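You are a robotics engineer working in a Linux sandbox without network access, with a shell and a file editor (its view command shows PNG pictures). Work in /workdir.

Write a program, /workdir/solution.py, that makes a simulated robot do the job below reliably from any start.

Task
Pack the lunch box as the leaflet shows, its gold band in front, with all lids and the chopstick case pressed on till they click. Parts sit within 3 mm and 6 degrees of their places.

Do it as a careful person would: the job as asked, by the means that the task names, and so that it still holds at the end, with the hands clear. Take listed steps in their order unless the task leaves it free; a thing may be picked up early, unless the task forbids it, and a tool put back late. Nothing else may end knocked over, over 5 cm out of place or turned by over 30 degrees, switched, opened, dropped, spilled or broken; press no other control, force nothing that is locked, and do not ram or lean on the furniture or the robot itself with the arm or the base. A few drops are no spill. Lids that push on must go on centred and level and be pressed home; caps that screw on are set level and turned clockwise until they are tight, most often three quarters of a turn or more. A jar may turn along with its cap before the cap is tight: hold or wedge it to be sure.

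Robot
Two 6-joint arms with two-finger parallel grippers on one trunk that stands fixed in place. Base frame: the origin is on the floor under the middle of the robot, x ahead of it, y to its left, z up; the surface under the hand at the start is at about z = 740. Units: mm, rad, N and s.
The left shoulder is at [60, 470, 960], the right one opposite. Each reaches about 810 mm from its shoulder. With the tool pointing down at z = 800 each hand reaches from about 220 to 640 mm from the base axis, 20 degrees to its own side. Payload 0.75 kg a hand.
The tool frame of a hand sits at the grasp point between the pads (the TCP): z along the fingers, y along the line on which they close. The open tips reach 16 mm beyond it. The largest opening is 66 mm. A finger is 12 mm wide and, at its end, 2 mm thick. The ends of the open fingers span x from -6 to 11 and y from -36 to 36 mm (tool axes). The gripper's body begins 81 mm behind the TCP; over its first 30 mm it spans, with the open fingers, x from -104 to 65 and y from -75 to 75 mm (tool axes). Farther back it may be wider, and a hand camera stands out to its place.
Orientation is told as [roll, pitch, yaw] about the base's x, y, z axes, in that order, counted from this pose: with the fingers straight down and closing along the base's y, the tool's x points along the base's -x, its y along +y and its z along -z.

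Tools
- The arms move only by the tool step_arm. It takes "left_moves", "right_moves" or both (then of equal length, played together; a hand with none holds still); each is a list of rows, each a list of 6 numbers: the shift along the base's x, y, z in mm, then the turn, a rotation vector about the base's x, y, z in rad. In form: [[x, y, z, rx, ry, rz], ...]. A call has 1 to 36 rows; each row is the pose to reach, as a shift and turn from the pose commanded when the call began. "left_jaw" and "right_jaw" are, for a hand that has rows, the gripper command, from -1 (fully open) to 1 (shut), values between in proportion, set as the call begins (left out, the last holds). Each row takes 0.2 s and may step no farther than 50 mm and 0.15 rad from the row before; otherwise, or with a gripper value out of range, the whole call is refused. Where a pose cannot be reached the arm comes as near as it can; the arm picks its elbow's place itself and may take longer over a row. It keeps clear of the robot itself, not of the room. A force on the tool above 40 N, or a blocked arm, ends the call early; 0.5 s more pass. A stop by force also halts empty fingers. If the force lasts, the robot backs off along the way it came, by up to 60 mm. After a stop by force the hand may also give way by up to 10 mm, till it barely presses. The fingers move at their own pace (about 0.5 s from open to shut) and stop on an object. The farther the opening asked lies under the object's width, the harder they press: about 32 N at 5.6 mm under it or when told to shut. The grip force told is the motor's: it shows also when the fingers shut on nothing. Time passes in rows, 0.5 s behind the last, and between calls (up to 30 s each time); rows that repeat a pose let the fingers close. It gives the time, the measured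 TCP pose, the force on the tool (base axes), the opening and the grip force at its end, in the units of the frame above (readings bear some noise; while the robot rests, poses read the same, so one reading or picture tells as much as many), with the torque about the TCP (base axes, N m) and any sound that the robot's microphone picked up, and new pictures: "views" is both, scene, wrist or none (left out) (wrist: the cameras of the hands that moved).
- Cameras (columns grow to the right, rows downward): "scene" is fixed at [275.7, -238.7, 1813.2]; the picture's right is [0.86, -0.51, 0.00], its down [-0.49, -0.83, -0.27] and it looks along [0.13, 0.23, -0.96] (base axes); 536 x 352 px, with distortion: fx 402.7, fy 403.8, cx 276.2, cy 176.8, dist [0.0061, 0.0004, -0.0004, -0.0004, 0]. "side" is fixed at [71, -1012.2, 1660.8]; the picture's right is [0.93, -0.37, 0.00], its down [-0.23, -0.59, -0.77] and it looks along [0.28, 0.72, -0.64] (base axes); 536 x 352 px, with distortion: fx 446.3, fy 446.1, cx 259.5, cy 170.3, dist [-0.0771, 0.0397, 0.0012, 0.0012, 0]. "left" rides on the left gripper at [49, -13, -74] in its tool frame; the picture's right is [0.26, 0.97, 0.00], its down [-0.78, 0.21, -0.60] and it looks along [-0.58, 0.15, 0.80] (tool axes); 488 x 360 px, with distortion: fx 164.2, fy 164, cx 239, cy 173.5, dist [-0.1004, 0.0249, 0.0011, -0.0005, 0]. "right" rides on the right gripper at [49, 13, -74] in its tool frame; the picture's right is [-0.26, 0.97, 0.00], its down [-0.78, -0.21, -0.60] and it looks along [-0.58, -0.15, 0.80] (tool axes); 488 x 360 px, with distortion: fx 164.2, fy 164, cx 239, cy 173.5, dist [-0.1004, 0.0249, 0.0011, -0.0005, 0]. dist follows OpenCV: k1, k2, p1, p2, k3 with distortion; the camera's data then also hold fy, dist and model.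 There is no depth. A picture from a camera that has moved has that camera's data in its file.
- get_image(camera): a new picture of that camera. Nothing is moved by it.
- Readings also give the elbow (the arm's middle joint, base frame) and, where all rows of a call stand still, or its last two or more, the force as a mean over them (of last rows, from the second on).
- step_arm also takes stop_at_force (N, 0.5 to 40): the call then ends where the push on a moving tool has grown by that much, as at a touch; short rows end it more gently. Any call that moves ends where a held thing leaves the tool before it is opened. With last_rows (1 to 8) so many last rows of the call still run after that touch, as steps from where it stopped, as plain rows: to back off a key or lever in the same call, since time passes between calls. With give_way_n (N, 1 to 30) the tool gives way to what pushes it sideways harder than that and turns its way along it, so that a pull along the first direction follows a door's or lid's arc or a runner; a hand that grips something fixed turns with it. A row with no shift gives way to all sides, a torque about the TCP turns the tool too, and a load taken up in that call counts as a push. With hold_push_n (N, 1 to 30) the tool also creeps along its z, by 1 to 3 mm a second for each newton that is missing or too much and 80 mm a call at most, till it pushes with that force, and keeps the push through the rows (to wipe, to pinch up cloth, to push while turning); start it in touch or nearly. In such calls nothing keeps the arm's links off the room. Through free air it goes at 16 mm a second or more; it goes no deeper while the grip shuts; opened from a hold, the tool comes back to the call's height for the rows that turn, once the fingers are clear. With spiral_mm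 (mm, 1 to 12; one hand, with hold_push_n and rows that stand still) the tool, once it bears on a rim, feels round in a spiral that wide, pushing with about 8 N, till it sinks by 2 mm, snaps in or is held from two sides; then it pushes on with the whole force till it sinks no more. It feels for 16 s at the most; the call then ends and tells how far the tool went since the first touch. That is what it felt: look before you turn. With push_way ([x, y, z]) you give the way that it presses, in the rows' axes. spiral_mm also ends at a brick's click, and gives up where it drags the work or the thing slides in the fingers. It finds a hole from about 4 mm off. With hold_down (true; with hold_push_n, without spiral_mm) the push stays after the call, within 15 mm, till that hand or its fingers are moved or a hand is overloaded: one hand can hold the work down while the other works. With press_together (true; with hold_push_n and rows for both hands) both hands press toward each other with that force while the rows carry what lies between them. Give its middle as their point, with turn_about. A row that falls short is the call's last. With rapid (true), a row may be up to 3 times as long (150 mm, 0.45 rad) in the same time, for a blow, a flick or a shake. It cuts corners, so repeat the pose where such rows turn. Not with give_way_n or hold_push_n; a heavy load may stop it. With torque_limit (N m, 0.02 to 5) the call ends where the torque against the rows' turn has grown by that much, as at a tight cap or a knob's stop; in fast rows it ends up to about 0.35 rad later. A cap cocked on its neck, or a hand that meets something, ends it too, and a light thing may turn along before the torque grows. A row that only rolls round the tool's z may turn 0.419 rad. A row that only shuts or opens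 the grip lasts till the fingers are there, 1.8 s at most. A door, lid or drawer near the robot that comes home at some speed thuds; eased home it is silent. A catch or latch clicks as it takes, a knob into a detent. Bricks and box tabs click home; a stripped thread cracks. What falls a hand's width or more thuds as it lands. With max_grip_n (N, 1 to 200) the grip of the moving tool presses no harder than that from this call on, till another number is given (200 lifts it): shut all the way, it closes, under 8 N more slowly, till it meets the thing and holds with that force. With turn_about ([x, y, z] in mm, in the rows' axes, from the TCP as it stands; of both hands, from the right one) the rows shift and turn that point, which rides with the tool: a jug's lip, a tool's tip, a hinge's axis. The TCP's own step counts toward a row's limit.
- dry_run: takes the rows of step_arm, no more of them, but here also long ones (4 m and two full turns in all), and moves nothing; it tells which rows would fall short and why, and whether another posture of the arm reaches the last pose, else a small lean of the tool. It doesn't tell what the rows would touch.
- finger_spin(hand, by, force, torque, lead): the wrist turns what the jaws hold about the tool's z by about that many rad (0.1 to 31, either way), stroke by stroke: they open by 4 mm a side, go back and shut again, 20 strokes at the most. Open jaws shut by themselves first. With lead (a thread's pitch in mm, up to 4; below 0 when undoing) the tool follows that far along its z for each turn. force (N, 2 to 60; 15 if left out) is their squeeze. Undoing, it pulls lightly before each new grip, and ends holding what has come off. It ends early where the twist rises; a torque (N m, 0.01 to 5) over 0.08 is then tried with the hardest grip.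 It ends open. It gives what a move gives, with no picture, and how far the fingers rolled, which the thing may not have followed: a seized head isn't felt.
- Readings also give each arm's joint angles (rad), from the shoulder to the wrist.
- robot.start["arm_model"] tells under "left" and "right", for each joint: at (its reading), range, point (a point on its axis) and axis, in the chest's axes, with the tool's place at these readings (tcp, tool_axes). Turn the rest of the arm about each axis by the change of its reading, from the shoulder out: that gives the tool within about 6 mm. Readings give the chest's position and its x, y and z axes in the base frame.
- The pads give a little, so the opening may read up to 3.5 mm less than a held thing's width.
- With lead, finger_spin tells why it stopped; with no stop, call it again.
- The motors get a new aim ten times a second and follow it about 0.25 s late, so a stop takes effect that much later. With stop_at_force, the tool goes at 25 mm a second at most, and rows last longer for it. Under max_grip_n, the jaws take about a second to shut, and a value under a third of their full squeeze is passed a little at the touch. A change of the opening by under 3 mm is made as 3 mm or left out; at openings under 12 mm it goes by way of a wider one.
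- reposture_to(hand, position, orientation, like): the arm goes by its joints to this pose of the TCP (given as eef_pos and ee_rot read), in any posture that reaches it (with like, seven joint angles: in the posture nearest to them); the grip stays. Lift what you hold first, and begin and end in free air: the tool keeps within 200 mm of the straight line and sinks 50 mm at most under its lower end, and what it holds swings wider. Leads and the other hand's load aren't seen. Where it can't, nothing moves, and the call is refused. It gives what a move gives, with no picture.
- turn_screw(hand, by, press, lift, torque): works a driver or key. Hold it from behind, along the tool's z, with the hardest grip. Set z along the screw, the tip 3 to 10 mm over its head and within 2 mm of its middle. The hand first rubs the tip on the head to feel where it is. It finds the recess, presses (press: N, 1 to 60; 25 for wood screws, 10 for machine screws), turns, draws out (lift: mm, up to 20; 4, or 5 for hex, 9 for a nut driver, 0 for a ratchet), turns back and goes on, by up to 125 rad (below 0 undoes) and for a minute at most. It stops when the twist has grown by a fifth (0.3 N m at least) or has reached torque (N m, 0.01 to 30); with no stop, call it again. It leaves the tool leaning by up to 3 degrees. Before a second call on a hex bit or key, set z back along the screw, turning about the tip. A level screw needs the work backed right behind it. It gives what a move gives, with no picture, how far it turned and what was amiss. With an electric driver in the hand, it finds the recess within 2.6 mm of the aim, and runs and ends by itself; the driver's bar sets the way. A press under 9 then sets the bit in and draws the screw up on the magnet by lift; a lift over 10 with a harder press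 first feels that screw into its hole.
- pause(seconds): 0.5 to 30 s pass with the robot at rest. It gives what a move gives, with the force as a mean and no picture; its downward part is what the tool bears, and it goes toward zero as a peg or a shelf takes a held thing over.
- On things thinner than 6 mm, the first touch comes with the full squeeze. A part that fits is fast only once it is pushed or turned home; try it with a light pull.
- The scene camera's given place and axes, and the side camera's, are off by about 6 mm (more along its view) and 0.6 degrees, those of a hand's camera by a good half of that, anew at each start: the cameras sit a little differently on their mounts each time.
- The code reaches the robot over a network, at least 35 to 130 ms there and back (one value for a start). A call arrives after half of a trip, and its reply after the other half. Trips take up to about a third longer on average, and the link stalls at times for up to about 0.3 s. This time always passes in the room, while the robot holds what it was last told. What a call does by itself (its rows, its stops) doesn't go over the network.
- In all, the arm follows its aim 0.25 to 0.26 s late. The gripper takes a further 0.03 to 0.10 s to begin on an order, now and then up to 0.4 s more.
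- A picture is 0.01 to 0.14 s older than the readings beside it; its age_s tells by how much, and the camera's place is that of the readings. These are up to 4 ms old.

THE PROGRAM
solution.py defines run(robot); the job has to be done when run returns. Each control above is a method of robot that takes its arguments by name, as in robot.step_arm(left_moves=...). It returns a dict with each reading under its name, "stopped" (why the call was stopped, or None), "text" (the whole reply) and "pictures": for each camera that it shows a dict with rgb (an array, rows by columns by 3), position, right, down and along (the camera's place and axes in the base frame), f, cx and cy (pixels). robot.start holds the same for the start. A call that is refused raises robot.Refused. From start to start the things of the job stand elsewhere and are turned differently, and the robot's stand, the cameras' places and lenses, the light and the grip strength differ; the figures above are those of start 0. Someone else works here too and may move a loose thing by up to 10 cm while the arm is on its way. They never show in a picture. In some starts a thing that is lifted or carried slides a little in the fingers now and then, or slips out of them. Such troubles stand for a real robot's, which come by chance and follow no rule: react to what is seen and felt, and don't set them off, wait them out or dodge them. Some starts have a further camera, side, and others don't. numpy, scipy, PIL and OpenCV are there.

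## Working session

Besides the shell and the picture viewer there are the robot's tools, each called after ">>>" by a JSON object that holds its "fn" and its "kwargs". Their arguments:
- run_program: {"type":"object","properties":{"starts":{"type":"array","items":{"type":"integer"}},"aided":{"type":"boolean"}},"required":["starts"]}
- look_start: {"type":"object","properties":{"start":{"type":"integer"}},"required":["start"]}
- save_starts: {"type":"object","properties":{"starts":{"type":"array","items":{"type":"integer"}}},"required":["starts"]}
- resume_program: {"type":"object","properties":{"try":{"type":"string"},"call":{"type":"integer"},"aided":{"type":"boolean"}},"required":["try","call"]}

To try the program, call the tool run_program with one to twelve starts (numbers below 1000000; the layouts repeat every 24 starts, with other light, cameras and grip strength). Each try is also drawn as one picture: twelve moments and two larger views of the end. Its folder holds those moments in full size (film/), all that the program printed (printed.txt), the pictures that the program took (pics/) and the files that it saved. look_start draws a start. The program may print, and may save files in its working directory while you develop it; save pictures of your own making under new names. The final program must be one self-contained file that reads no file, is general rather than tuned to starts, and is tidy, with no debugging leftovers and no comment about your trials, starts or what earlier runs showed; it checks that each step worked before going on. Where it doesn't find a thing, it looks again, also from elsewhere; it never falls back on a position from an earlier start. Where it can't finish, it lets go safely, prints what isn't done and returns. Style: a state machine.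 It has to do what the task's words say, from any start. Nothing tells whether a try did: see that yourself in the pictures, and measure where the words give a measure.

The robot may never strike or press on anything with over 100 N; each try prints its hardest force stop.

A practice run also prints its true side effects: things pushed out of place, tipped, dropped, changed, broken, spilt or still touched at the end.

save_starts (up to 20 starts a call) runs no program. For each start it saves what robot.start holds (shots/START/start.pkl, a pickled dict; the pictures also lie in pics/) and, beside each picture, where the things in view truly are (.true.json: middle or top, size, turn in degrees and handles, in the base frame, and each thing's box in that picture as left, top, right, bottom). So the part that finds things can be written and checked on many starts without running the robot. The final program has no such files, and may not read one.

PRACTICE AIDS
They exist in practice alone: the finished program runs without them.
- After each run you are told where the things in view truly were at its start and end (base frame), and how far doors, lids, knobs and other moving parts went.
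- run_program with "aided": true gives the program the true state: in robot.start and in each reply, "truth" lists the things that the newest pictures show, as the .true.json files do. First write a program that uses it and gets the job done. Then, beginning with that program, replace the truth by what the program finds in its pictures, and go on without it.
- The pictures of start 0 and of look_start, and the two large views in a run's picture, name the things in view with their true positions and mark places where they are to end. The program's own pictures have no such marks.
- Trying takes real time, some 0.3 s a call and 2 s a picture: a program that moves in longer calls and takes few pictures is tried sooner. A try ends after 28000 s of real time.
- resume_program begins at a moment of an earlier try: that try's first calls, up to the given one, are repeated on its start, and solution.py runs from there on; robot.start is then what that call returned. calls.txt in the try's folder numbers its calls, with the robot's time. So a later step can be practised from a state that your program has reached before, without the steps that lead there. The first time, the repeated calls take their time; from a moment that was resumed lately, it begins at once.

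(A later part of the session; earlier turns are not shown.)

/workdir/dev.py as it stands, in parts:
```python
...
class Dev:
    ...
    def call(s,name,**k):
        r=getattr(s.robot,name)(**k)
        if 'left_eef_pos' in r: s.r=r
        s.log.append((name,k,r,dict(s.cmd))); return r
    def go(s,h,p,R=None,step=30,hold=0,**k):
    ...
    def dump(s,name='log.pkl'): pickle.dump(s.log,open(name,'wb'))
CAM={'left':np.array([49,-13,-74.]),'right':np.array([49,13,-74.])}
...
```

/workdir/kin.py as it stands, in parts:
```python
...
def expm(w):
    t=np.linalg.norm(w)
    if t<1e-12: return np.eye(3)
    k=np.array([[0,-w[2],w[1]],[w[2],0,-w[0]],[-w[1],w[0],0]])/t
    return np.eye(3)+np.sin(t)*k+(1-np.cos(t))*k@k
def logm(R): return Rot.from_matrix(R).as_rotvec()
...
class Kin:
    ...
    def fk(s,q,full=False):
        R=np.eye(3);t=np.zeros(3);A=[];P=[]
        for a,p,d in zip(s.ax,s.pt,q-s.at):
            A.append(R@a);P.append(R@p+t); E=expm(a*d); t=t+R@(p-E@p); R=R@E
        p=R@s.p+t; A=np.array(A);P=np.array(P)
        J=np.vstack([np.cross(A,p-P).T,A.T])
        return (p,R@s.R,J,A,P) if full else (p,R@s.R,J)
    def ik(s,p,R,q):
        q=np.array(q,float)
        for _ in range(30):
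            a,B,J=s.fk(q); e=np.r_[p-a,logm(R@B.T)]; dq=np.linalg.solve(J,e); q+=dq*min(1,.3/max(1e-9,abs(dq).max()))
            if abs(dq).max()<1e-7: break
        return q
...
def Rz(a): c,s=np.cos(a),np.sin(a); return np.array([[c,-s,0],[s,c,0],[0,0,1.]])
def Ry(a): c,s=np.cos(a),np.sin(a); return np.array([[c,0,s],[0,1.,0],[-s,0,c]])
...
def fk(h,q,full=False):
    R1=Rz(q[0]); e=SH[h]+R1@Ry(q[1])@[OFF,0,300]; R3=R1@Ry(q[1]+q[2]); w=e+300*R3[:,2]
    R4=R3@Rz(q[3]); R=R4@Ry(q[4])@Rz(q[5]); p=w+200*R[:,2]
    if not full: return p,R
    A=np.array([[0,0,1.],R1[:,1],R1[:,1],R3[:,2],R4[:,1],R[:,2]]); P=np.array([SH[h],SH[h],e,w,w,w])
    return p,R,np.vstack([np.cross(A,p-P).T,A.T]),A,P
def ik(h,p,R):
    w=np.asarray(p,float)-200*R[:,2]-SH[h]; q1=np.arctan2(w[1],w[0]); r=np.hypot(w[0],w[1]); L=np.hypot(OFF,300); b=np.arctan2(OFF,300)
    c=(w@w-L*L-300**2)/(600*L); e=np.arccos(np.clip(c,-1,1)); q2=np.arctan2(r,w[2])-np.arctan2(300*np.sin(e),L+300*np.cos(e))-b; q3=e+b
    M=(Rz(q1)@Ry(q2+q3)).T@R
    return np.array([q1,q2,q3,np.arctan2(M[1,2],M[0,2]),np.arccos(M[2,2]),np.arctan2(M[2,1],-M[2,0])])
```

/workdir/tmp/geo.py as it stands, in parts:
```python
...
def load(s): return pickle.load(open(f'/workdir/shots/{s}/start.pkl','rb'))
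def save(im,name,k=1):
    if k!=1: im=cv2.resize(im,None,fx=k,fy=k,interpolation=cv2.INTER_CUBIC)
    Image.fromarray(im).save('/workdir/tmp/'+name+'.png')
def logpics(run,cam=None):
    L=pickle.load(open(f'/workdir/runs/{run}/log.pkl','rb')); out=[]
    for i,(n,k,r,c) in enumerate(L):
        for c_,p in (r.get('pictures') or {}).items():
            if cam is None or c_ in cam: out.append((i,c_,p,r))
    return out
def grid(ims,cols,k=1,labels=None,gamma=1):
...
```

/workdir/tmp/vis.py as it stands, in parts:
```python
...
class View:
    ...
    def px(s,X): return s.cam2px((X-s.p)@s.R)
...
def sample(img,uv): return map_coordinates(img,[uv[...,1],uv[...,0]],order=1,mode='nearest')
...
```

```bash
cd /workdir/tmp; python -c "import matplotlib; print(matplotlib.__version__)"; head -2 ../runs/009_start9/fr.txt; cat > pl.py <<'E'
import numpy as np,cv2
def plot(series,W=320,H=240,title=''):
    "series: list of (x,y,color,line)"
    im=np.full((H,W,3),255,np.uint8); X=np.concatenate([s[0] for s in series]);Y=np.concatenate([s[1] for s in series])
    x0,x1,y0,y1=X.min(),X.max()+1e-9,Y.min(),Y.max()+1e-9
    f=lambda x,y:(int(30+(x-x0)/(x1-x0)*(W-40)),int(H-20-(y-y0)/(y1-y0)*(H-40)))
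    if y0<0<y1: cv2.line(im,f(x0,0),f(x1,0),(200,200,200))
    for x,y,c,l in series:
        for i in range(len(x)):
            cv2.circle(im,f(x[i],y[i]),2,c,-1)
            if l and i: cv2.line(im,f(x[i-1],y[i-1]),f(x[i],y[i]),c)
    for t,p in ((f'{y1:.3g}',(0,22)),(f'{y0:.3g}',(0,H-20)),(f'{x0:.3g}',(30,H-4)),(f'{x1:.3g}',(W-45,H-4)),(title,(100,12))): cv2.putText(im,t,p,0,.4,(0,0,0))
    return im
E
cat > e6.py <<'E'
from geo import *
from vis import *
from pl import plot
def rot(r): return Rot.from_euler('xyz',r).as_matrix()@np.diag([-1.,1,-1])
ims=[]
for run in ('009_start9','009_start10'):
  L=pickle.load(open(f'/workdir/runs/{run}/log.pkl','rb'))
  for h in ('left','right'):
    D=np.array([(ik(h,*c[h]),ik(h,np.array(r[h+'_eef_pos']),rot(r[h+'_ee_rot']))) for n,k,r,c in L if k and h+'_moves' in k])*1000
    A=D[106:172];B=D[1:66]
    for j in range(6): ims.append(plot([(A[:,0,j]-A[0,0,j],A[:,0,j]-A[:,1,j],(255,0,0),1),(B[:,0,j]-B[0,0,j],B[:,0,j]-B[:,1,j],(0,0,255),1)],title=f'{run[4:]} {h} lag q{j+1}'))
save(grid(ims,6),'a')
E
python e6.py
```

```text
1.5 [299.8, 400.6, 946.6] [0.005, 0.016, -0.002] [ -1.8 -15.1   1.3  -0.4  -3.   -3.7]
3.8 [299.4, -399.2, 946.1] [-0.005, 0.021, 0.004] [ -2.9 -19.1   3.1  -1.1  -5.6   1.6]Traceback (most recent call last):
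  File "<string>", line 1, in <module>
    import matplotlib; print(matplotlib.__version__)
    ^^^^^^^^^^^^^^^^^
ModuleNotFoundError: No module named 'matplotlib'
```

View /workdir/tmp/a.png

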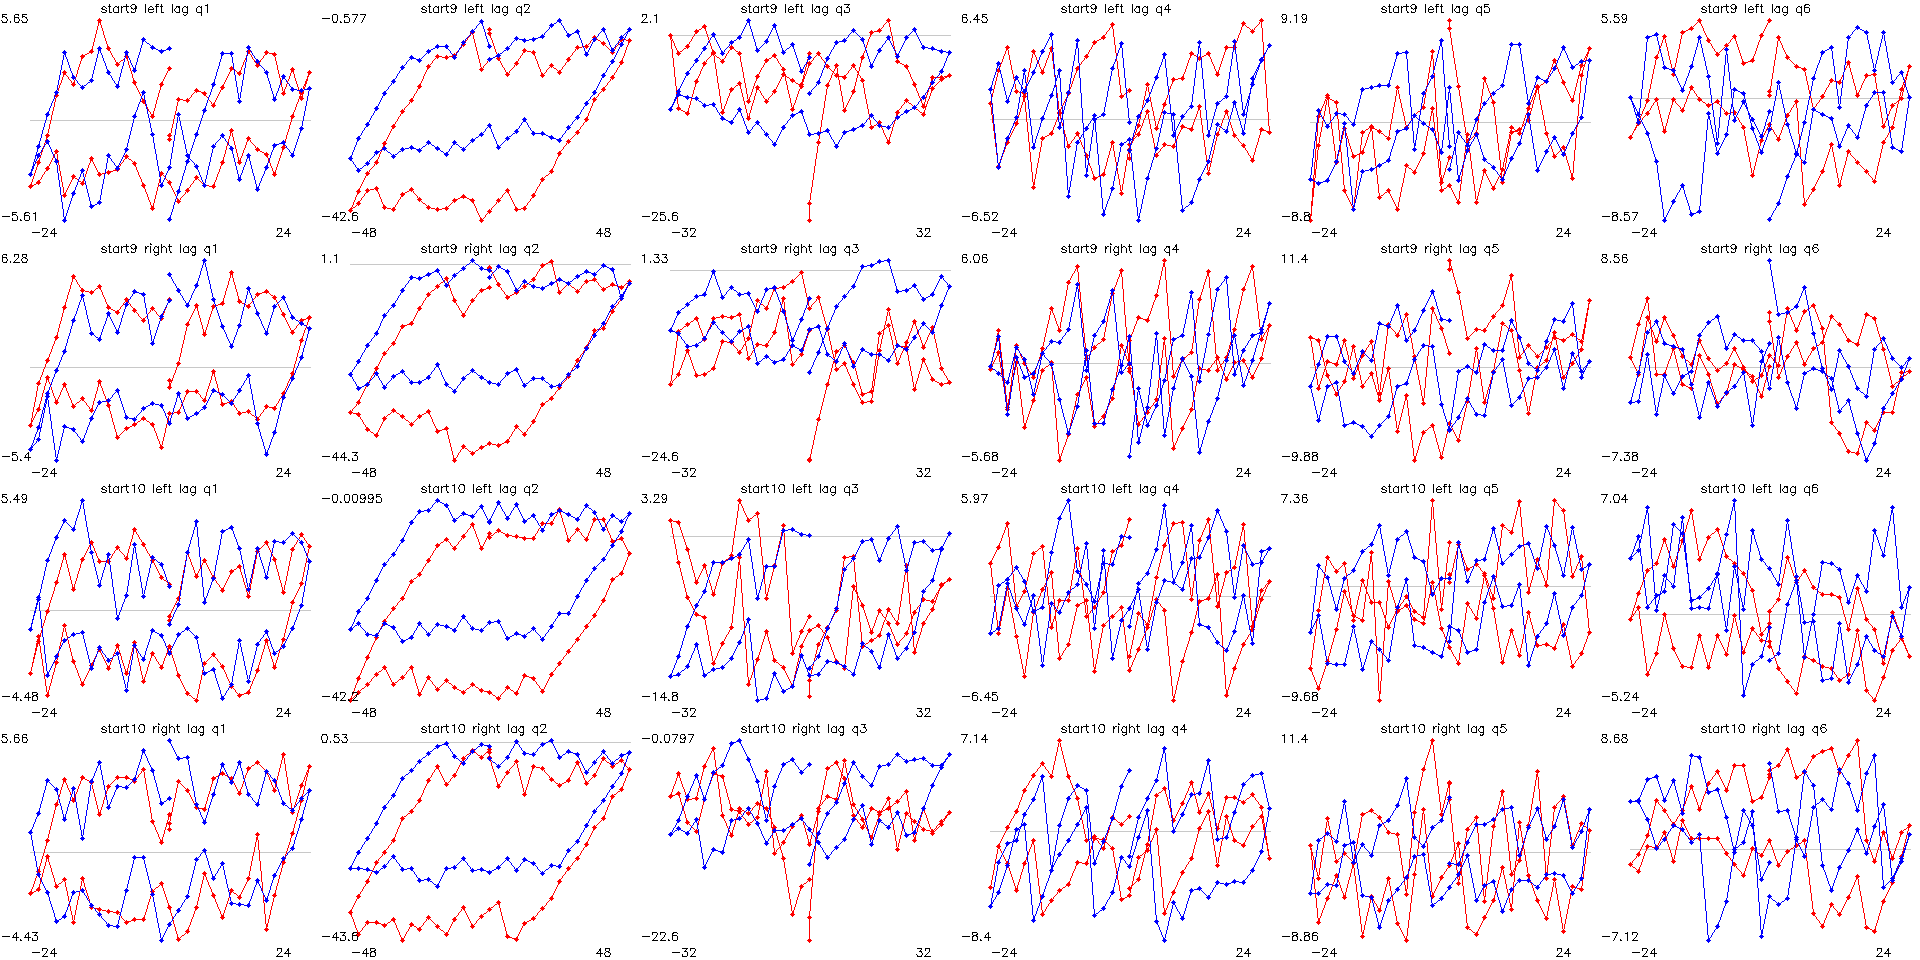

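```bash
cd /workdir/tmp; cat > e6.py <<'E'
from geo import *
from vis import *
from pl import plot
np.set_printoptions(suppress=True,precision=1,linewidth=170)
def rot(r): return Rot.from_euler('xyz',r).as_matrix()@np.diag([-1.,1,-1])
ims=[]
for run in ('009_start9',):
  L=pickle.load(open(f'/workdir/runs/{run}/log.pkl','rb'))
  for h in ('left','right'):
    S=[(c[h],(np.array(r[h+'_eef_pos']),rot(r[h+'_ee_rot'])),r['time_s']) for n,k,r,c in L if k and h+'_moves' in k]
    D=np.array([(ik(h,*a),ik(h,*b)) for a,b,t in S])*1000
    E=np.array([np.r_[b[0]-a[0],logm(b[1]@a[1].T)*1000] for a,b,t in S])
    for sl in (slice(106,172),slice(1,66)):
      A=D[sl]; t=np.arange(len(A))
      for j in range(6): ims.append(plot([(t,A[:,0,j]-A[0,0,j],(255,0,0),1),(t,A[:,1,j]-A[0,0,j],(0,0,255),1)],title=f'{h} q{j+1}'))
    for i in range(125,150): print(S[i][2],D[i,1]-D[i-1,1],E[i])
save(grid(ims,6),'a')
E
python e6.py | head -26
```

```text
117.0 [-0.2  0.1 -0.7  0.5  7.8  1.2] [-2.3  3.8 -8.7 21.7 13.1 -2.7]
117.8 [ 0.3 -0.4  1.6 -2.5 -4.3 -0.4] [ -2.1   4.8 -11.1  23.7  15.9  -1.9]
118.6 [ 0.  -1.  -3.  -2.1 -0.6  1.3] [ -1.6   5.3 -11.9  24.8  17.7  -3. ]
119.6 [-2.6  1.1 -2.9 -3.1 -3.6 -2.2] [ -2.2   4.6 -14.   24.9  19.5  -3. ]
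120.4 [-1.8 -0.2 -0.4  0.  -5.8 -2.1] [ -2.    4.6 -16.   25.9  18.3  -3.1]
121.2 [-2.1 -1.1  2.2  1.   0.5 -2.3] [ -2.9   6.  -18.2  34.   21.   -3.5]
122.1 [-0.2 -0.4 -4.8 -5.8  0.7  0.9] [ -2.9   5.9 -18.9  33.1  25.8  -3.6]
122.9 [-3.3  0.6 -1.4  0.  -2.  -4.4] [ -3.7   5.8 -21.1  37.2  26.5  -2.8]
123.7 [ 0.3 -1.2 -8.4 -1.7  2.2  0.4] [ -2.4   5.7 -20.3  36.3  26.2  -2.8]
124.5 [-0.2  0.3 -4.2 -0.2  0.3 -0.2] [ -1.7   6.3 -21.5  39.4  26.9  -3. ]
125.3 [-1.6 -0.3 -0.3 -1.6 -3.2 -0.4] [ -1.9   6.6 -23.5  41.5  28.5  -4.2]
126.2 [-1.9 -2.7 -2.2 -0.8  1.4 -8.8] [ -2.2   6.9 -23.6  44.5  29.3   2.7]
127.0 [-0.8 -6.9 -3.3 -4.3 -7.6 -0.5] [ -1.1   5.1 -21.2  33.7  24.9   2.9]
127.8 [-0.9 -0.9 -3.8  0.   4.7  0.1] [ -1.1   6.2 -21.9  39.8  27.5   1.6]
128.6 [-2.6 -0.9 -0.6 -0.8 -3.  -2.5] [ -1.6   6.1 -23.5  42.   28.    1.4]
129.5 [-2.  -1.1  1.1  1.6 -1.1 -0.4] [ -1.9   7.1 -25.5  48.2  28.5  -0.8]
130.3 [ 0.5 -7.1 -2.7 -4.8 -8.9  1. ] [ -0.2   5.6 -23.1  36.3  24.1  -0.7]
131.2 [-2.8 -3.9 -2.9  0.6  2.6 -4.9] [ -0.7   5.7 -22.4  39.5  23.6   1.1]
132.0 [-2.8 -2.1  0.3 -1.2  0.2 -2.6] [ -1.8   6.1 -23.6  43.7  26.1   0.8]
132.9 [-1.8 -1.3 -0.6 -3.  -2.2 -1.4] [ -2.3   6.1 -25.   44.8  28.6   0.6]
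133.8 [-0.8 -2.6 -3.9 -2.9  2.4 -2.4] [ -2.3   6.3 -24.6  46.   31.1   2.4]
134.6 [-1.3 -3.6  2.3 -0.7 -3.2 -1.3] [ -2.5   7.  -25.7  48.2  31.5   2.2]
135.4 [-1.4 -4.5 -6.8 -3.6 -0.9 -1.9] [ -2.    5.7 -23.5  42.4  30.    3. ]
136.2 [-2.4 -5.3 -1.2 -0.2 -8.  -2.3] [ -1.4   4.4 -22.5  36.7  24.3   2.8]
137.0 [-0.1 -1.9  1.2 -1.1 -1.   0.1] [ -1.2   5.6 -24.1  40.9  26.7   2.6]
312.4 [ 0.4 -0.1 -2.7 -0.4  0.   1.7] [ -3.1  -3.9  -9.5 -20.   14.1  -3.5]
```

View /workdir/tmp/a.png

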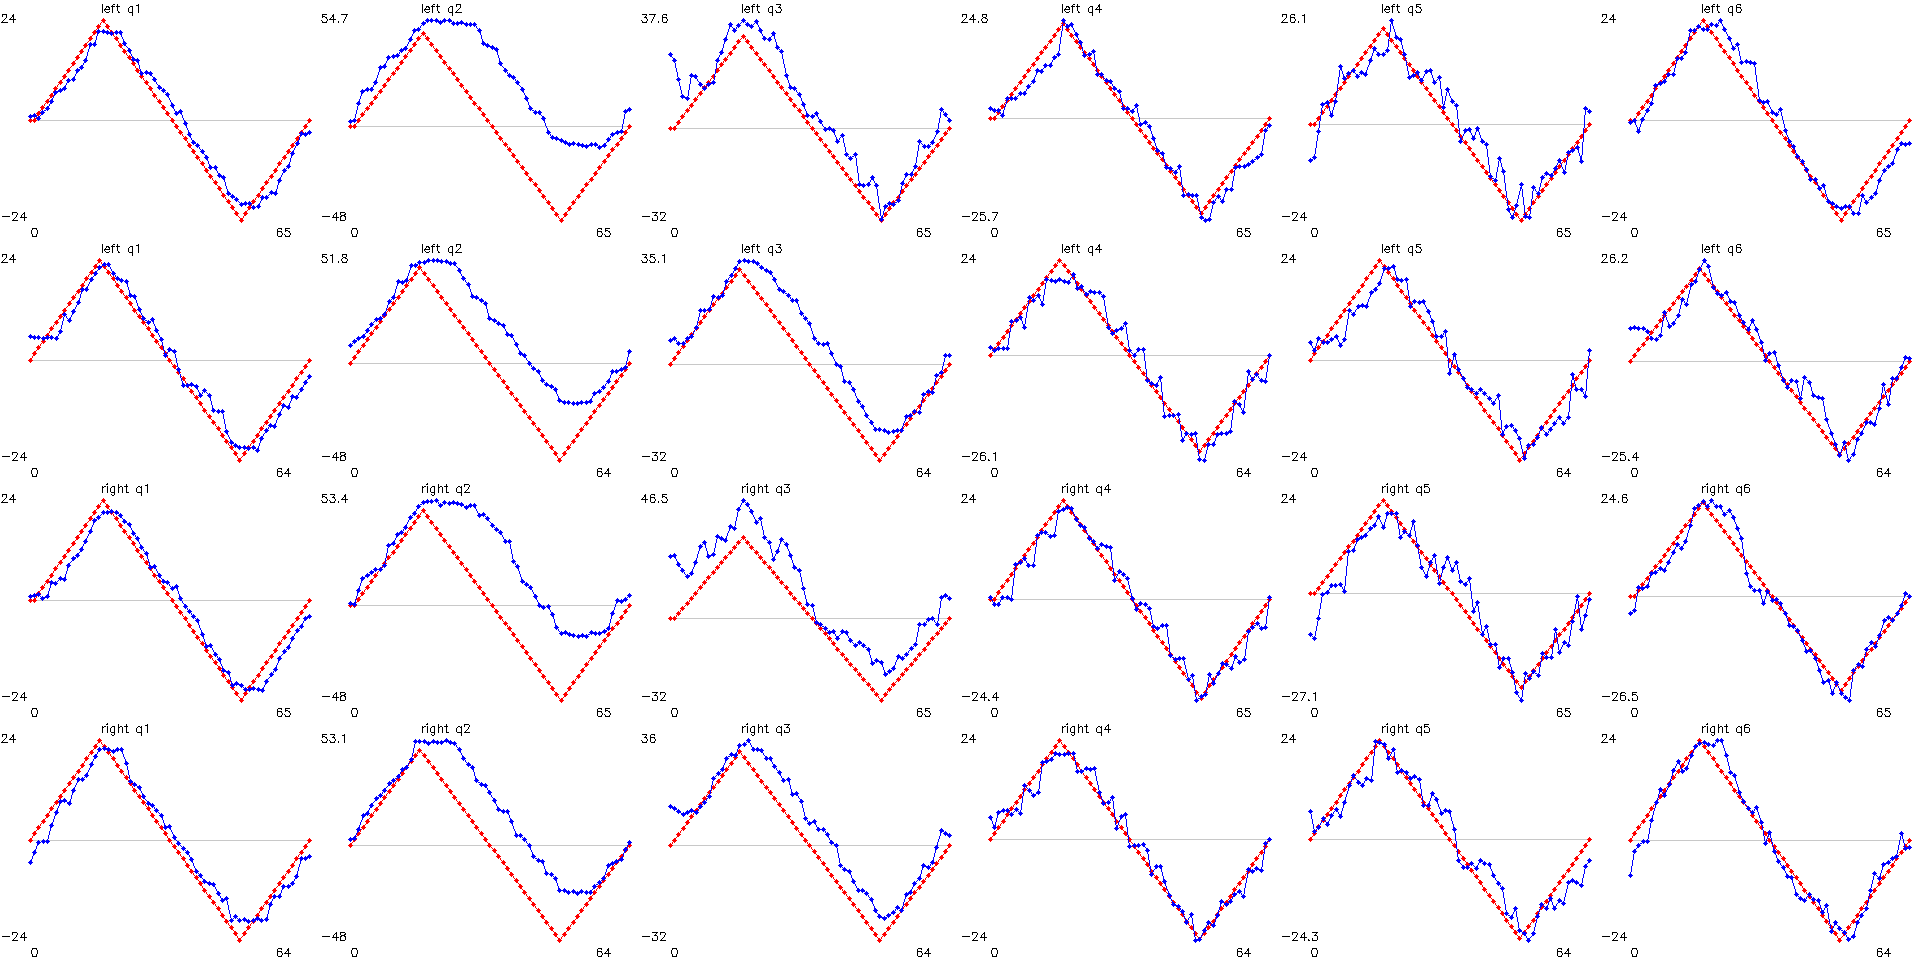

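```bash
cd /workdir/tmp; cat > m1.py <<'E'
from geo import *
ims=[]
for run,h in (('008_start9','right'),('008_start9','left')):
    P=logpics(run,(h,)); A=np.array([p[2]['rgb'] for p in P]); m=np.percentile(A,85,axis=0).astype(np.uint8)
    ims.append(m[100:330,60:440])
save(grid(ims,2,2.5,gamma=.55),'a')
E
python m1.py
```

```text
(no output)
```

View /workdir/tmp/a.png

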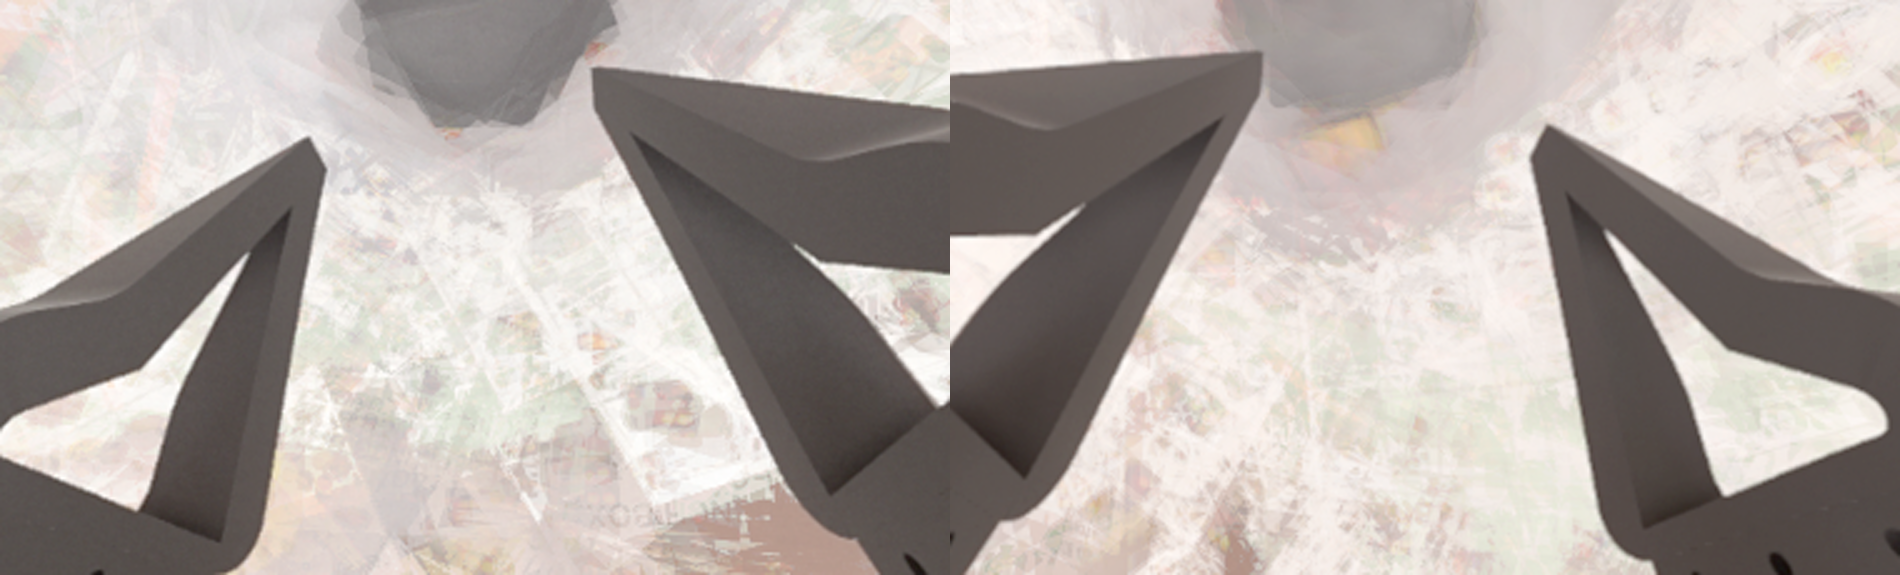

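```bash
cd /workdir/tmp; cat > m1.py <<'E'
from geo import *
from vis import *
ims=[]
def mount(h):
    s=1 if h=='right' else -1
    return np.array([48.6,12.87*s,-74.1]),Rot.from_matrix(np.array([[-.2562*s,.9666,0],[-.7757,-.2055*s,-.5967],[-.5769,-.1528*s,.8024]]).T).as_matrix()
for run,h,c in (('008_start9','right',[-1.82,-1.8,2.13,-1.89,-5.03,0.13]),('008_start9','left',[-6.07,0.16,4.55,-2.62,-4.83,-0.78]),('008_start33','right',[2.14,1.2,-4.11,-1.8,-5.09,-0.21])):
    P=logpics(run,(h,)); A=np.array([p[2]['rgb'] for p in P]); m=np.percentile(A,85,axis=0).astype(np.uint8)
    v=View(P[0][2]); p,R=mount(h); v.p=p+c[:3]; v.R=expm(np.array(c[3:])*1e-3)@R
    for y in (33,-33):
        x,z=np.meshgrid(np.arange(-50,40,.2),np.arange(-75,25,.2)); uv=v.px(np.stack([x,0*x+y,z],-1)).astype(np.float32)
        im=cv2.remap(m,uv[...,0],uv[...,1],cv2.INTER_CUBIC); im=(255*(im/255)**.55).astype(np.uint8)
        im[25::50,::4]=(255,0,0); im[::4,::50]=(255,0,0); im[375,:]=(0,0,255); im[:,250]=(0,0,255); ims.append(im)
save(grid(ims,3),'a')
E
python m1.py
cd /workdir; cat > solution.py <<'E'
import sys; sys.path.insert(0,'/workdir')
from dev import *
np.set_printoptions(suppress=True,precision=1,linewidth=170)
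def run(robot):
    d=Dev(robot); d.verbose=False
    for h,sg in (('left',1),('right',-1)):
        p=[300,sg*300,1000]; r=d.call('reposture_to',hand=h,position=p,orientation=[0,0,0]); d.cmd[h]=(np.array(p,float),rot([0,0,0]))
    z=np.array([.5,.866,0]); Rr=np.array([[0,0,1.],np.cross(z,[0,0,1.]),z]).T
    d.go('right',[380,-30,900],Rr); d.verbose=True
    for roll in (0,1.5708):
      for jaw in (-1,1):
        d.go('right',[380,-30,900],Rr@Rz(roll),hold=3,right_jaw=jaw)
        c=np.array([380,-30,900])-z*30+[0,0,170]; Rl=rot([0,0,np.pi/3])@Ry(.35)
        d.go('left',c-Rl@CAM['left'],Rl,hold=2,views='wrist')
    d.dump()
E
```

```text
(no output)
```

View /workdir/tmp/a.png

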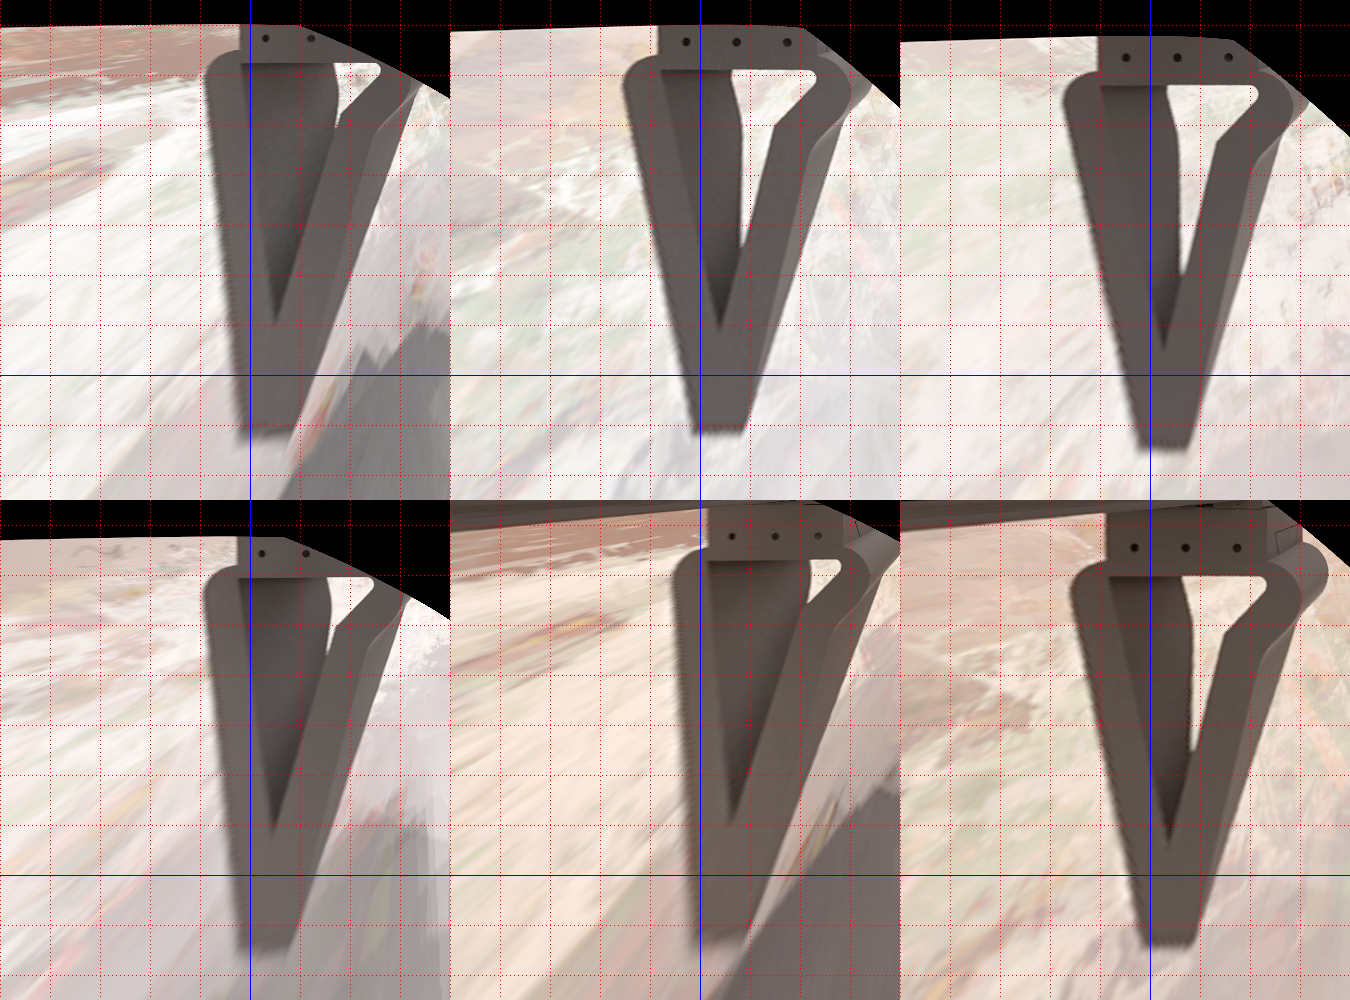

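>>> {"fn": "run_program", "kwargs": {"starts": [9]}}

```text
start 9: the program ran to its end; ended at 24 s after 11 calls; force stops 0; side effects: none; picture: runs/010_start9/film.png
truly, at the start (base frame, mm): lunch box middle [448.0, 20.0, 767.0], turned -90.0 degrees; long divider middle [515.0, 282.0, 767.0], turned -82.0 degrees; short divider middle [468.0, 276.0, 767.0], turned -82.0 degrees; small croquette middle [269.0, 342.0, 757.0], turned -83.0 degrees; small croquette middle [349.0, 352.0, 757.0], turned -83.0 degrees; chicken bite middle [279.0, 274.0, 760.0], turned -83.0 degrees; chicken bite middle [358.0, 284.0, 760.0], turned -83.0 degrees; rice roll slice middle [287.0, 207.0, 755.0], turned -83.0 degrees; rice roll slice middle [367.0, 217.0, 755.0], turned -83.0 degrees; kimchi cup middle [592.0, 98.0, 754.0], turned 165.0 degrees; kimchi cup middle [233.0, -200.0, 754.0], turned 63.0 degrees; cup lid middle [282.0, -30.0, 745.0], turned 63.0 degrees; cup lid middle [298.0, -124.0, 745.0], turned 149.0 degrees; lunch box lid middle [487.0, -251.0, 757.0], turned -88.0 degrees; chopstick case middle [317.0, -275.0, 749.0], turned -77.0 degrees; divider holder middle [491.0, 279.0, 747.0], turned -82.0 degrees
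truly, at the end (base frame, mm): lunch box middle [448.0, 20.0, 767.0], turned -90.0 degrees; long divider middle [515.0, 282.0, 767.0], turned -82.0 degrees; short divider middle [468.0, 276.0, 767.0], turned -82.0 degrees; small croquette middle [269.0, 342.0, 757.0], turned -83.0 degrees; small croquette middle [349.0, 352.0, 757.0], turned -83.0 degrees; chicken bite middle [279.0, 274.0, 760.0], turned -83.0 degrees; chicken bite middle [358.0, 284.0, 760.0], turned -83.0 degrees; rice roll slice middle [287.0, 207.0, 755.0], turned -83.0 degrees; rice roll slice middle [367.0, 217.0, 755.0], turned -83.0 degrees; kimchi cup middle [592.0, 98.0, 754.0], turned 165.0 degrees; kimchi cup middle [233.0, -200.0, 754.0], turned 63.0 degrees; cup lid middle [282.0, -30.0, 745.0], turned 63.0 degrees; cup lid middle [298.0, -124.0, 745.0], turned 149.0 degrees; lunch box lid middle [487.0, -251.0, 757.0], turned -88.0 degrees; chopstick case middle [317.0, -275.0, 749.0], turned -77.0 degrees; steel food tray middle [318.0, 280.0, 745.0], turned -83.0 degrees
4 right t 9.4 cmd [380 -30 900] err [-0.2 -3.1 -6.7] [-1.2  0.7  0.3] F [-2.3, -3.2, 4.8] w 66.1 0.0 None
5 left t 12.8 cmd [364.1 -31.6 983.7] err [ 0.1  1.7 -9.9] [ 1.3  0.6 -0.2] F [-12.1, 17.2, -4.7] w 66.1 0.0 None
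6 right t 14.7 cmd [380 -30 900] err [ 0.1 -2.6 -6. ] [-0.9  0.6  0.2] F [-2.3, -2.7, 2.5] w 0.0 24.3 None
7 left t 15.9 cmd [364.1 -31.6 983.7] err [ 0.2  1.5 -9.8] [ 1.3  0.6 -0.3] F [-9.3, 11.6, -2.9] w 66.1 0.0 None
8 right t 19.9 cmd [380 -30 900] err [ 0.1 -2.  -6.1] [-1.1  0.1 -0.3] F [-1.7, -1.8, 3.3] w 66.1 0.1 None
9 left t 21.1 cmd [364.1 -31.6 983.7] err [ 0.2  1.2 -9.8] [ 1.2  0.6 -0.3] F [-6.8, 8.2, -3.3] w 66.1 0.0 None
10 right t 23.0 cmd [380 -30 900] err [-1.2 -1.3 -6.5] [-0.8  0.5  0.1] F [-2.1, -1.7, 4.2] w 0.0 24.8 None
11 left t 24.2 cmd [364.1 -31.6 983.7] err [ 0.   1.3 -9.9] [ 1.2  0.6 -0.3] F [-6.0, 8.1, -2.0] w 66.1 0.0 None
```

```bash
cd /workdir/tmp; cat > m1.py <<'E'
from geo import *
from vis import *
def rot(r): return Rot.from_euler('xyz',r).as_matrix()@np.diag([-1.,1,-1])
def mount(h):
    s=1 if h=='right' else -1
    return np.array([48.6,12.87*s,-74.1]),Rot.from_matrix(np.array([[-.2562*s,.9666,0],[-.7757,-.2055*s,-.5967],[-.5769,-.1528*s,.8024]]).T).as_matrix()
cal={'left':np.array([-12.06,25.36-12,-7.73-15,57.98,41.39+1,-28.02,-6.07,0.16,4.55,-2.62,-4.83,-0.78]),'right':np.array([-6.48,1.7-1,23.28-16,14.05,-11.01-1,-2.69,-1.82,-1.8,2.13,-1.89,-5.03,0.13])}
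def tool(h,r): return fk(h,ik(h,np.array(r[h+'_eef_pos']),rot(r[h+'_ee_rot']))+cal[h][:6]*1e-3)
ims=[];raw=[]
for k,(i,_,p,r) in enumerate(logpics('010_start9',('left',))[1:]):
    v=View(p); tp,tR=tool('left',r); cp,cR=mount('left'); v.p=tp+tR@(cp+cal['left'][6:9]); v.R=tR@expm(cal['left'][9:]*1e-3)@cR
    gp,gR=tool('right',r); a,z=np.meshgrid(np.arange(-70,70,.3),np.arange(-100,30,.3)); 
    X=np.stack([0*a,a,z],-1) if k<2 else np.stack([a,0*a,z],-1)
    uv=v.px(gp+X@gR.T).astype(np.float32); im=cv2.remap(v.rgb,uv[...,0],uv[...,1],cv2.INTER_CUBIC); im=(255*(im/255)**.55).astype(np.uint8)
    for g in range(-100,80,10):
        c=(0,0,255) if g==0 else (255,0,0)
        if -70<=g<70: im[::4,int((g+70)/.3)]=c
        if g<30: im[int((g+100)/.3),::4]=c
    ims.append(im); raw.append(v.rgb); print((v.p-gp)@gR)
save(grid(ims+raw,4),'a')
E
python m1.py
```

```text
[157.35897636  -8.90262487 -26.05658713]
[157.0330436   -8.76439105 -25.86979984]
[  -6.64177314 -157.34841018  -26.32735535]
[  -6.9644972  -157.50959102  -26.09906525]
```

View /workdir/tmp/a.png

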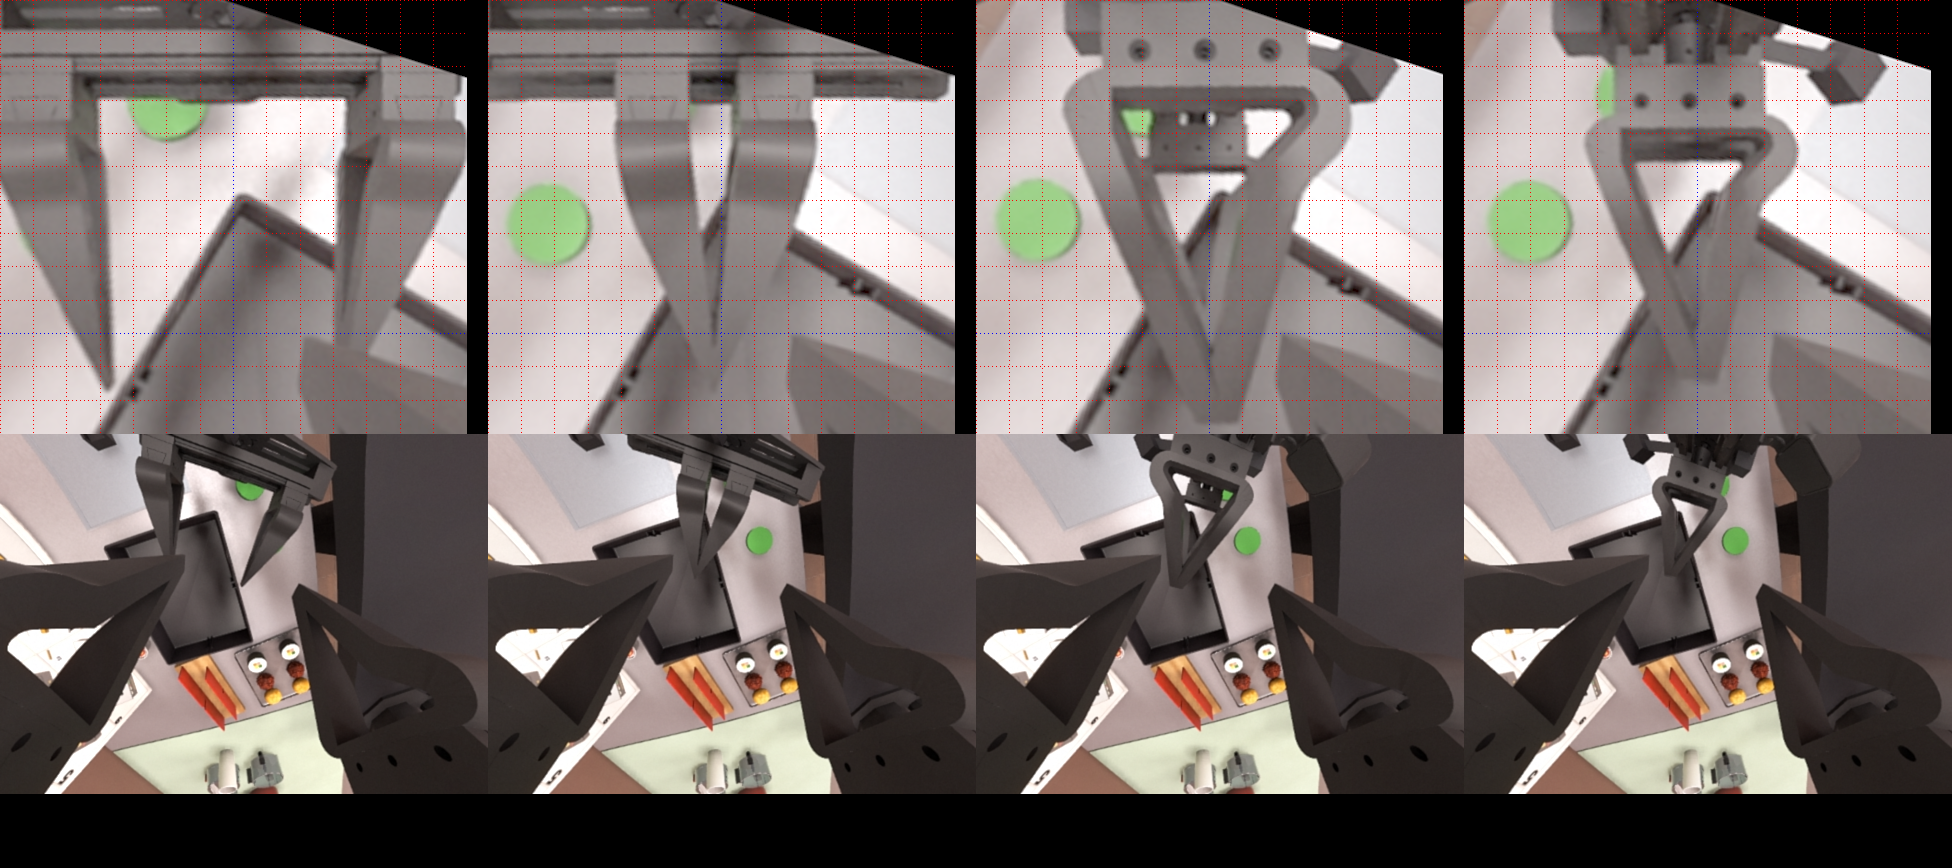

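```bash
cd /workdir/tmp
cat > fing.py <<'E'
from geo import *
from vis import *
from scipy.optimize import least_squares
np.set_printoptions(suppress=True,precision=2,linewidth=170)
def mount(h):
    s=1 if h=='right' else -1
    return np.array([48.6,12.87*s,-74.1]),Rot.from_matrix(np.array([[-.2562*s,.9666,0],[-.7757,-.2055*s,-.5967],[-.5769,-.1528*s,.8024]]).T).as_matrix()
cams=[]
for s in range(24):
    st=load(s)
    for h in ('left','right'): cams.append(dict(h=h,pics=[(View(st['pictures'][h]),st[h+'_gripper_width'])],prior=None))
for run,h,c in (('008_start9','right',[-1.82,-1.8,2.13,-1.89,-5.03,0.13]),('008_start9','left',[-6.07,0.16,4.55,-2.62,-4.83,-0.78]),('008_start33','right',[2.14,1.2,-4.11,-1.8,-5.09,-0.21]),('008_start33','left',[1.88,-0.09,-1.64,-0.25,0.04,-0.98])):
    P=logpics(run,(h,)); v=View(P[0][2]); v.rgb=np.percentile([p[2]['rgb'] for p in P],85,axis=0).astype(np.uint8); cams.append(dict(h=h,pics=[(v,66.05)],prior=np.array(c)))
P=[p for p in logpics('006_start58',('left','right')) if 9<=p[0]<=12]; h=P[0][1]; print(h,[(p[0],p[1],p[3][h+'_gripper_width']) for p in P])
cams.append(dict(h=h,pics=[(View(p[2]),p[3][h+'_gripper_width']) for p in P],prior=None))
V=np.array([[-26,4.5,-45],[-5,0.5,16],[5,1.5,16],[17,17,-22.]])
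def pts(V,w):
    X=[];T=[]
    for sg in (1,-1):
        W=(V+[0,w/2,0])*[1,sg,1]
        for a,t in ((0,np.linspace(0,.95,14)),(1,np.linspace(.25,.75,4)),(2,np.linspace(.08,1,12))):
            X.append(W[a]+t[:,None]*(W[a+1]-W[a])); T.append(np.tile((W[a+1]-W[a])*sg,(len(t),1)))
    return np.vstack(X),np.vstack(T)
def setc(v,h,c):
    p,R=mount(h); v.p=p+c[:3]; v.R=expm(c[3:]*1e-3)@R
def find(v,w,rg):
    X,T=pts(V,w); u=v.px(X); t=v.px(X+T*.01)-u; n=np.c_[-t[:,1],t[:,0]]*-1; n/=np.linalg.norm(n,axis=1)[:,None]
    g=cv2.GaussianBlur(v.rgb.astype(np.float32).mean(2),(0,0),.6); ds=np.arange(-rg-1,rg+1.01,.5); S=u[:,None]+ds[None,:,None]*n[:,None]; pr=sample(g,S); gr=pr[:,2:]-pr[:,:-2]
    sc=gr*(sample(g,S-2.5*n[:,None])[:,1:-1]<62)
    j=np.clip(sc.argmax(1),1,gr.shape[1]-2); i=np.arange(len(j)); a,b,c_=gr[i,j-1],gr[i,j],gr[i,j+1]
    d=ds[1:-1][j]+.5*np.clip(.5*(a-c_)/np.minimum(a-2*b+c_,-1e-6),-1,1); return n,u+d[:,None]*n,(sc[i,j]>12)*1.
C=np.zeros((len(cams),6))
def res(k,c,V):
    cm=cams[k]; out=[]
    for (v,w),(n,tg,ok) in zip(cm['pics'],cm['obs']):
        setc(v,cm['h'],c); r=((v.px(pts(V,w)[0])-tg)*n).sum(1)*ok; r=r/np.sqrt(1+(r/SC)**2)/.6; out.append(r)
    out.append(c/[3,3,3,4,4,4] if cm['prior'] is None else (c-cm['prior'])/[.7,.7,2,3,3,4]); return np.concatenate(out)
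free=[0,1,3,4,6,7,9,10]
for rg in (14,10,6,4,3,2,2):
    SC=rg/4
    for k,cm in enumerate(cams):
        cm['obs']=[]
        for v,w in cm['pics']: setc(v,cm['h'],C[k]); cm['obs'].append(find(v,w,rg))
    for it in range(4):
        Hs=np.eye(8)/100;g=np.zeros(8);st=[]
        for k in range(len(cams)):
            r=res(k,C[k],V); A=np.array([(res(k,C[k]+np.eye(6)[i]*.01,V)-r)*100 for i in range(6)]).T
            B=np.array([(res(k,C[k],V+np.eye(12)[i].reshape(4,3)*.01)-r)*100 for i in free]).T
            Ai=np.linalg.pinv(A); Q=B-A@(Ai@B); Hs+=Q.T@Q; g+=Q.T@r; st.append((Ai,r,B))
        dv=-np.linalg.solve(Hs,g)*(rg<12); V.flat[free]+=dv*.7
        for k,(Ai,r,B) in enumerate(st): C[k]-=.7*Ai@(r+B@dv)
    print(rg,V.ravel())
print('mean',C[:48].mean(0),'sd',C[:48].std(0)); print(C[18:20]);print(C[48:]); print([round(float(np.median(abs(res(k,C[k],V))))*.6,2) for k in range(len(cams))])
ims=[]
for k in (0,1,2,3,48,52):
  for v,w in cams[k]['pics']:
    setc(v,cams[k]['h'],C[k]); im=cv2.resize(v.rgb,None,fx=2,fy=2)
    for u in v.px(pts(V,w)[0]): cv2.circle(im,(int(u[0]*2+1),int(u[1]*2+1)),1,(0,255,0),-1)
    ims.append(im[200:620,200:840])
save(grid(ims,3),'a')
E
time python fing.py
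```

```text
right [(9, 'right', 66.1), (10, 'right', 50.2), (11, 'right', 33.1), (12, 'right', 16.0)]
14 [-26.    4.5 -45.   -5.    0.5  16.    5.    1.5  16.   17.   17.  -22. ]
10 [-23.09   6.07 -45.    -1.28   0.05  16.     8.73   0.27  16.    15.16  22.8  -22.  ]
6 [-23.19   6.09 -45.    -0.99  -0.08  16.     9.14   0.11  16.    16.12  18.71 -22.  ]
4 [-22.87   6.02 -45.    -0.83  -0.06  16.     9.29   0.14  16.    16.4   18.41 -22.  ]
3 [-22.5    5.97 -45.    -0.54  -0.06  16.     9.57   0.14  16.    16.79  18.01 -22.  ]
2 [-21.83   5.87 -45.     0.08  -0.12  16.    10.18   0.06  16.    17.48  17.65 -22.  ]
2 [-21.78   5.85 -45.     0.09  -0.12  16.    10.17   0.08  16.    17.5   17.55 -22.  ]
mean [ 0.23  0.84 -0.3  -0.56 -0.08  0.04] sd [4.07 2.43 3.44 1.83 1.34 2.13]
[[-1.12  1.53 -0.49 -1.04 -0.6   0.22]
 [-0.56 -1.45  5.18 -1.25  0.56  1.05]]
[[-0.39 -1.58  5.62 -1.56 -2.8  -0.14]
 [-3.79  0.09  4.93 -2.16 -3.3  -1.79]
 [ 3.53  1.23 -2.91 -1.19 -2.7   0.05]
 [ 4.96 -0.4  -1.45  0.17  2.23 -4.41]
 [ 3.38 -0.28  1.12  1.7  -3.32 -0.64]]
[0.1, 0.09, 0.2, 0.13, 0.07, 0.08, 0.08, 0.03, 0.06, 0.11, 0.08, 0.06, 0.15, 0.1, 0.08, 0.04, 0.11, 0.08, 0.0, 0.04, 0.05, 0.06, 0.11, 0.09, 0.05, 0.08, 0.08, 0.0, 0.06, 0.01, 0.0, 0.02, 0.07, 0.06, 0.08, 0.06, 0.1, 0.09, 0.1, 0.05, 0.08, 0.02, 0.1, 0.07, 0.08, 0.08, 0.07, 0.1, 0.07, 0.1, 0.11, 0.09, 0.07]
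real	0m12.481s
user	0m11.704s
sys	0m0.275s
```

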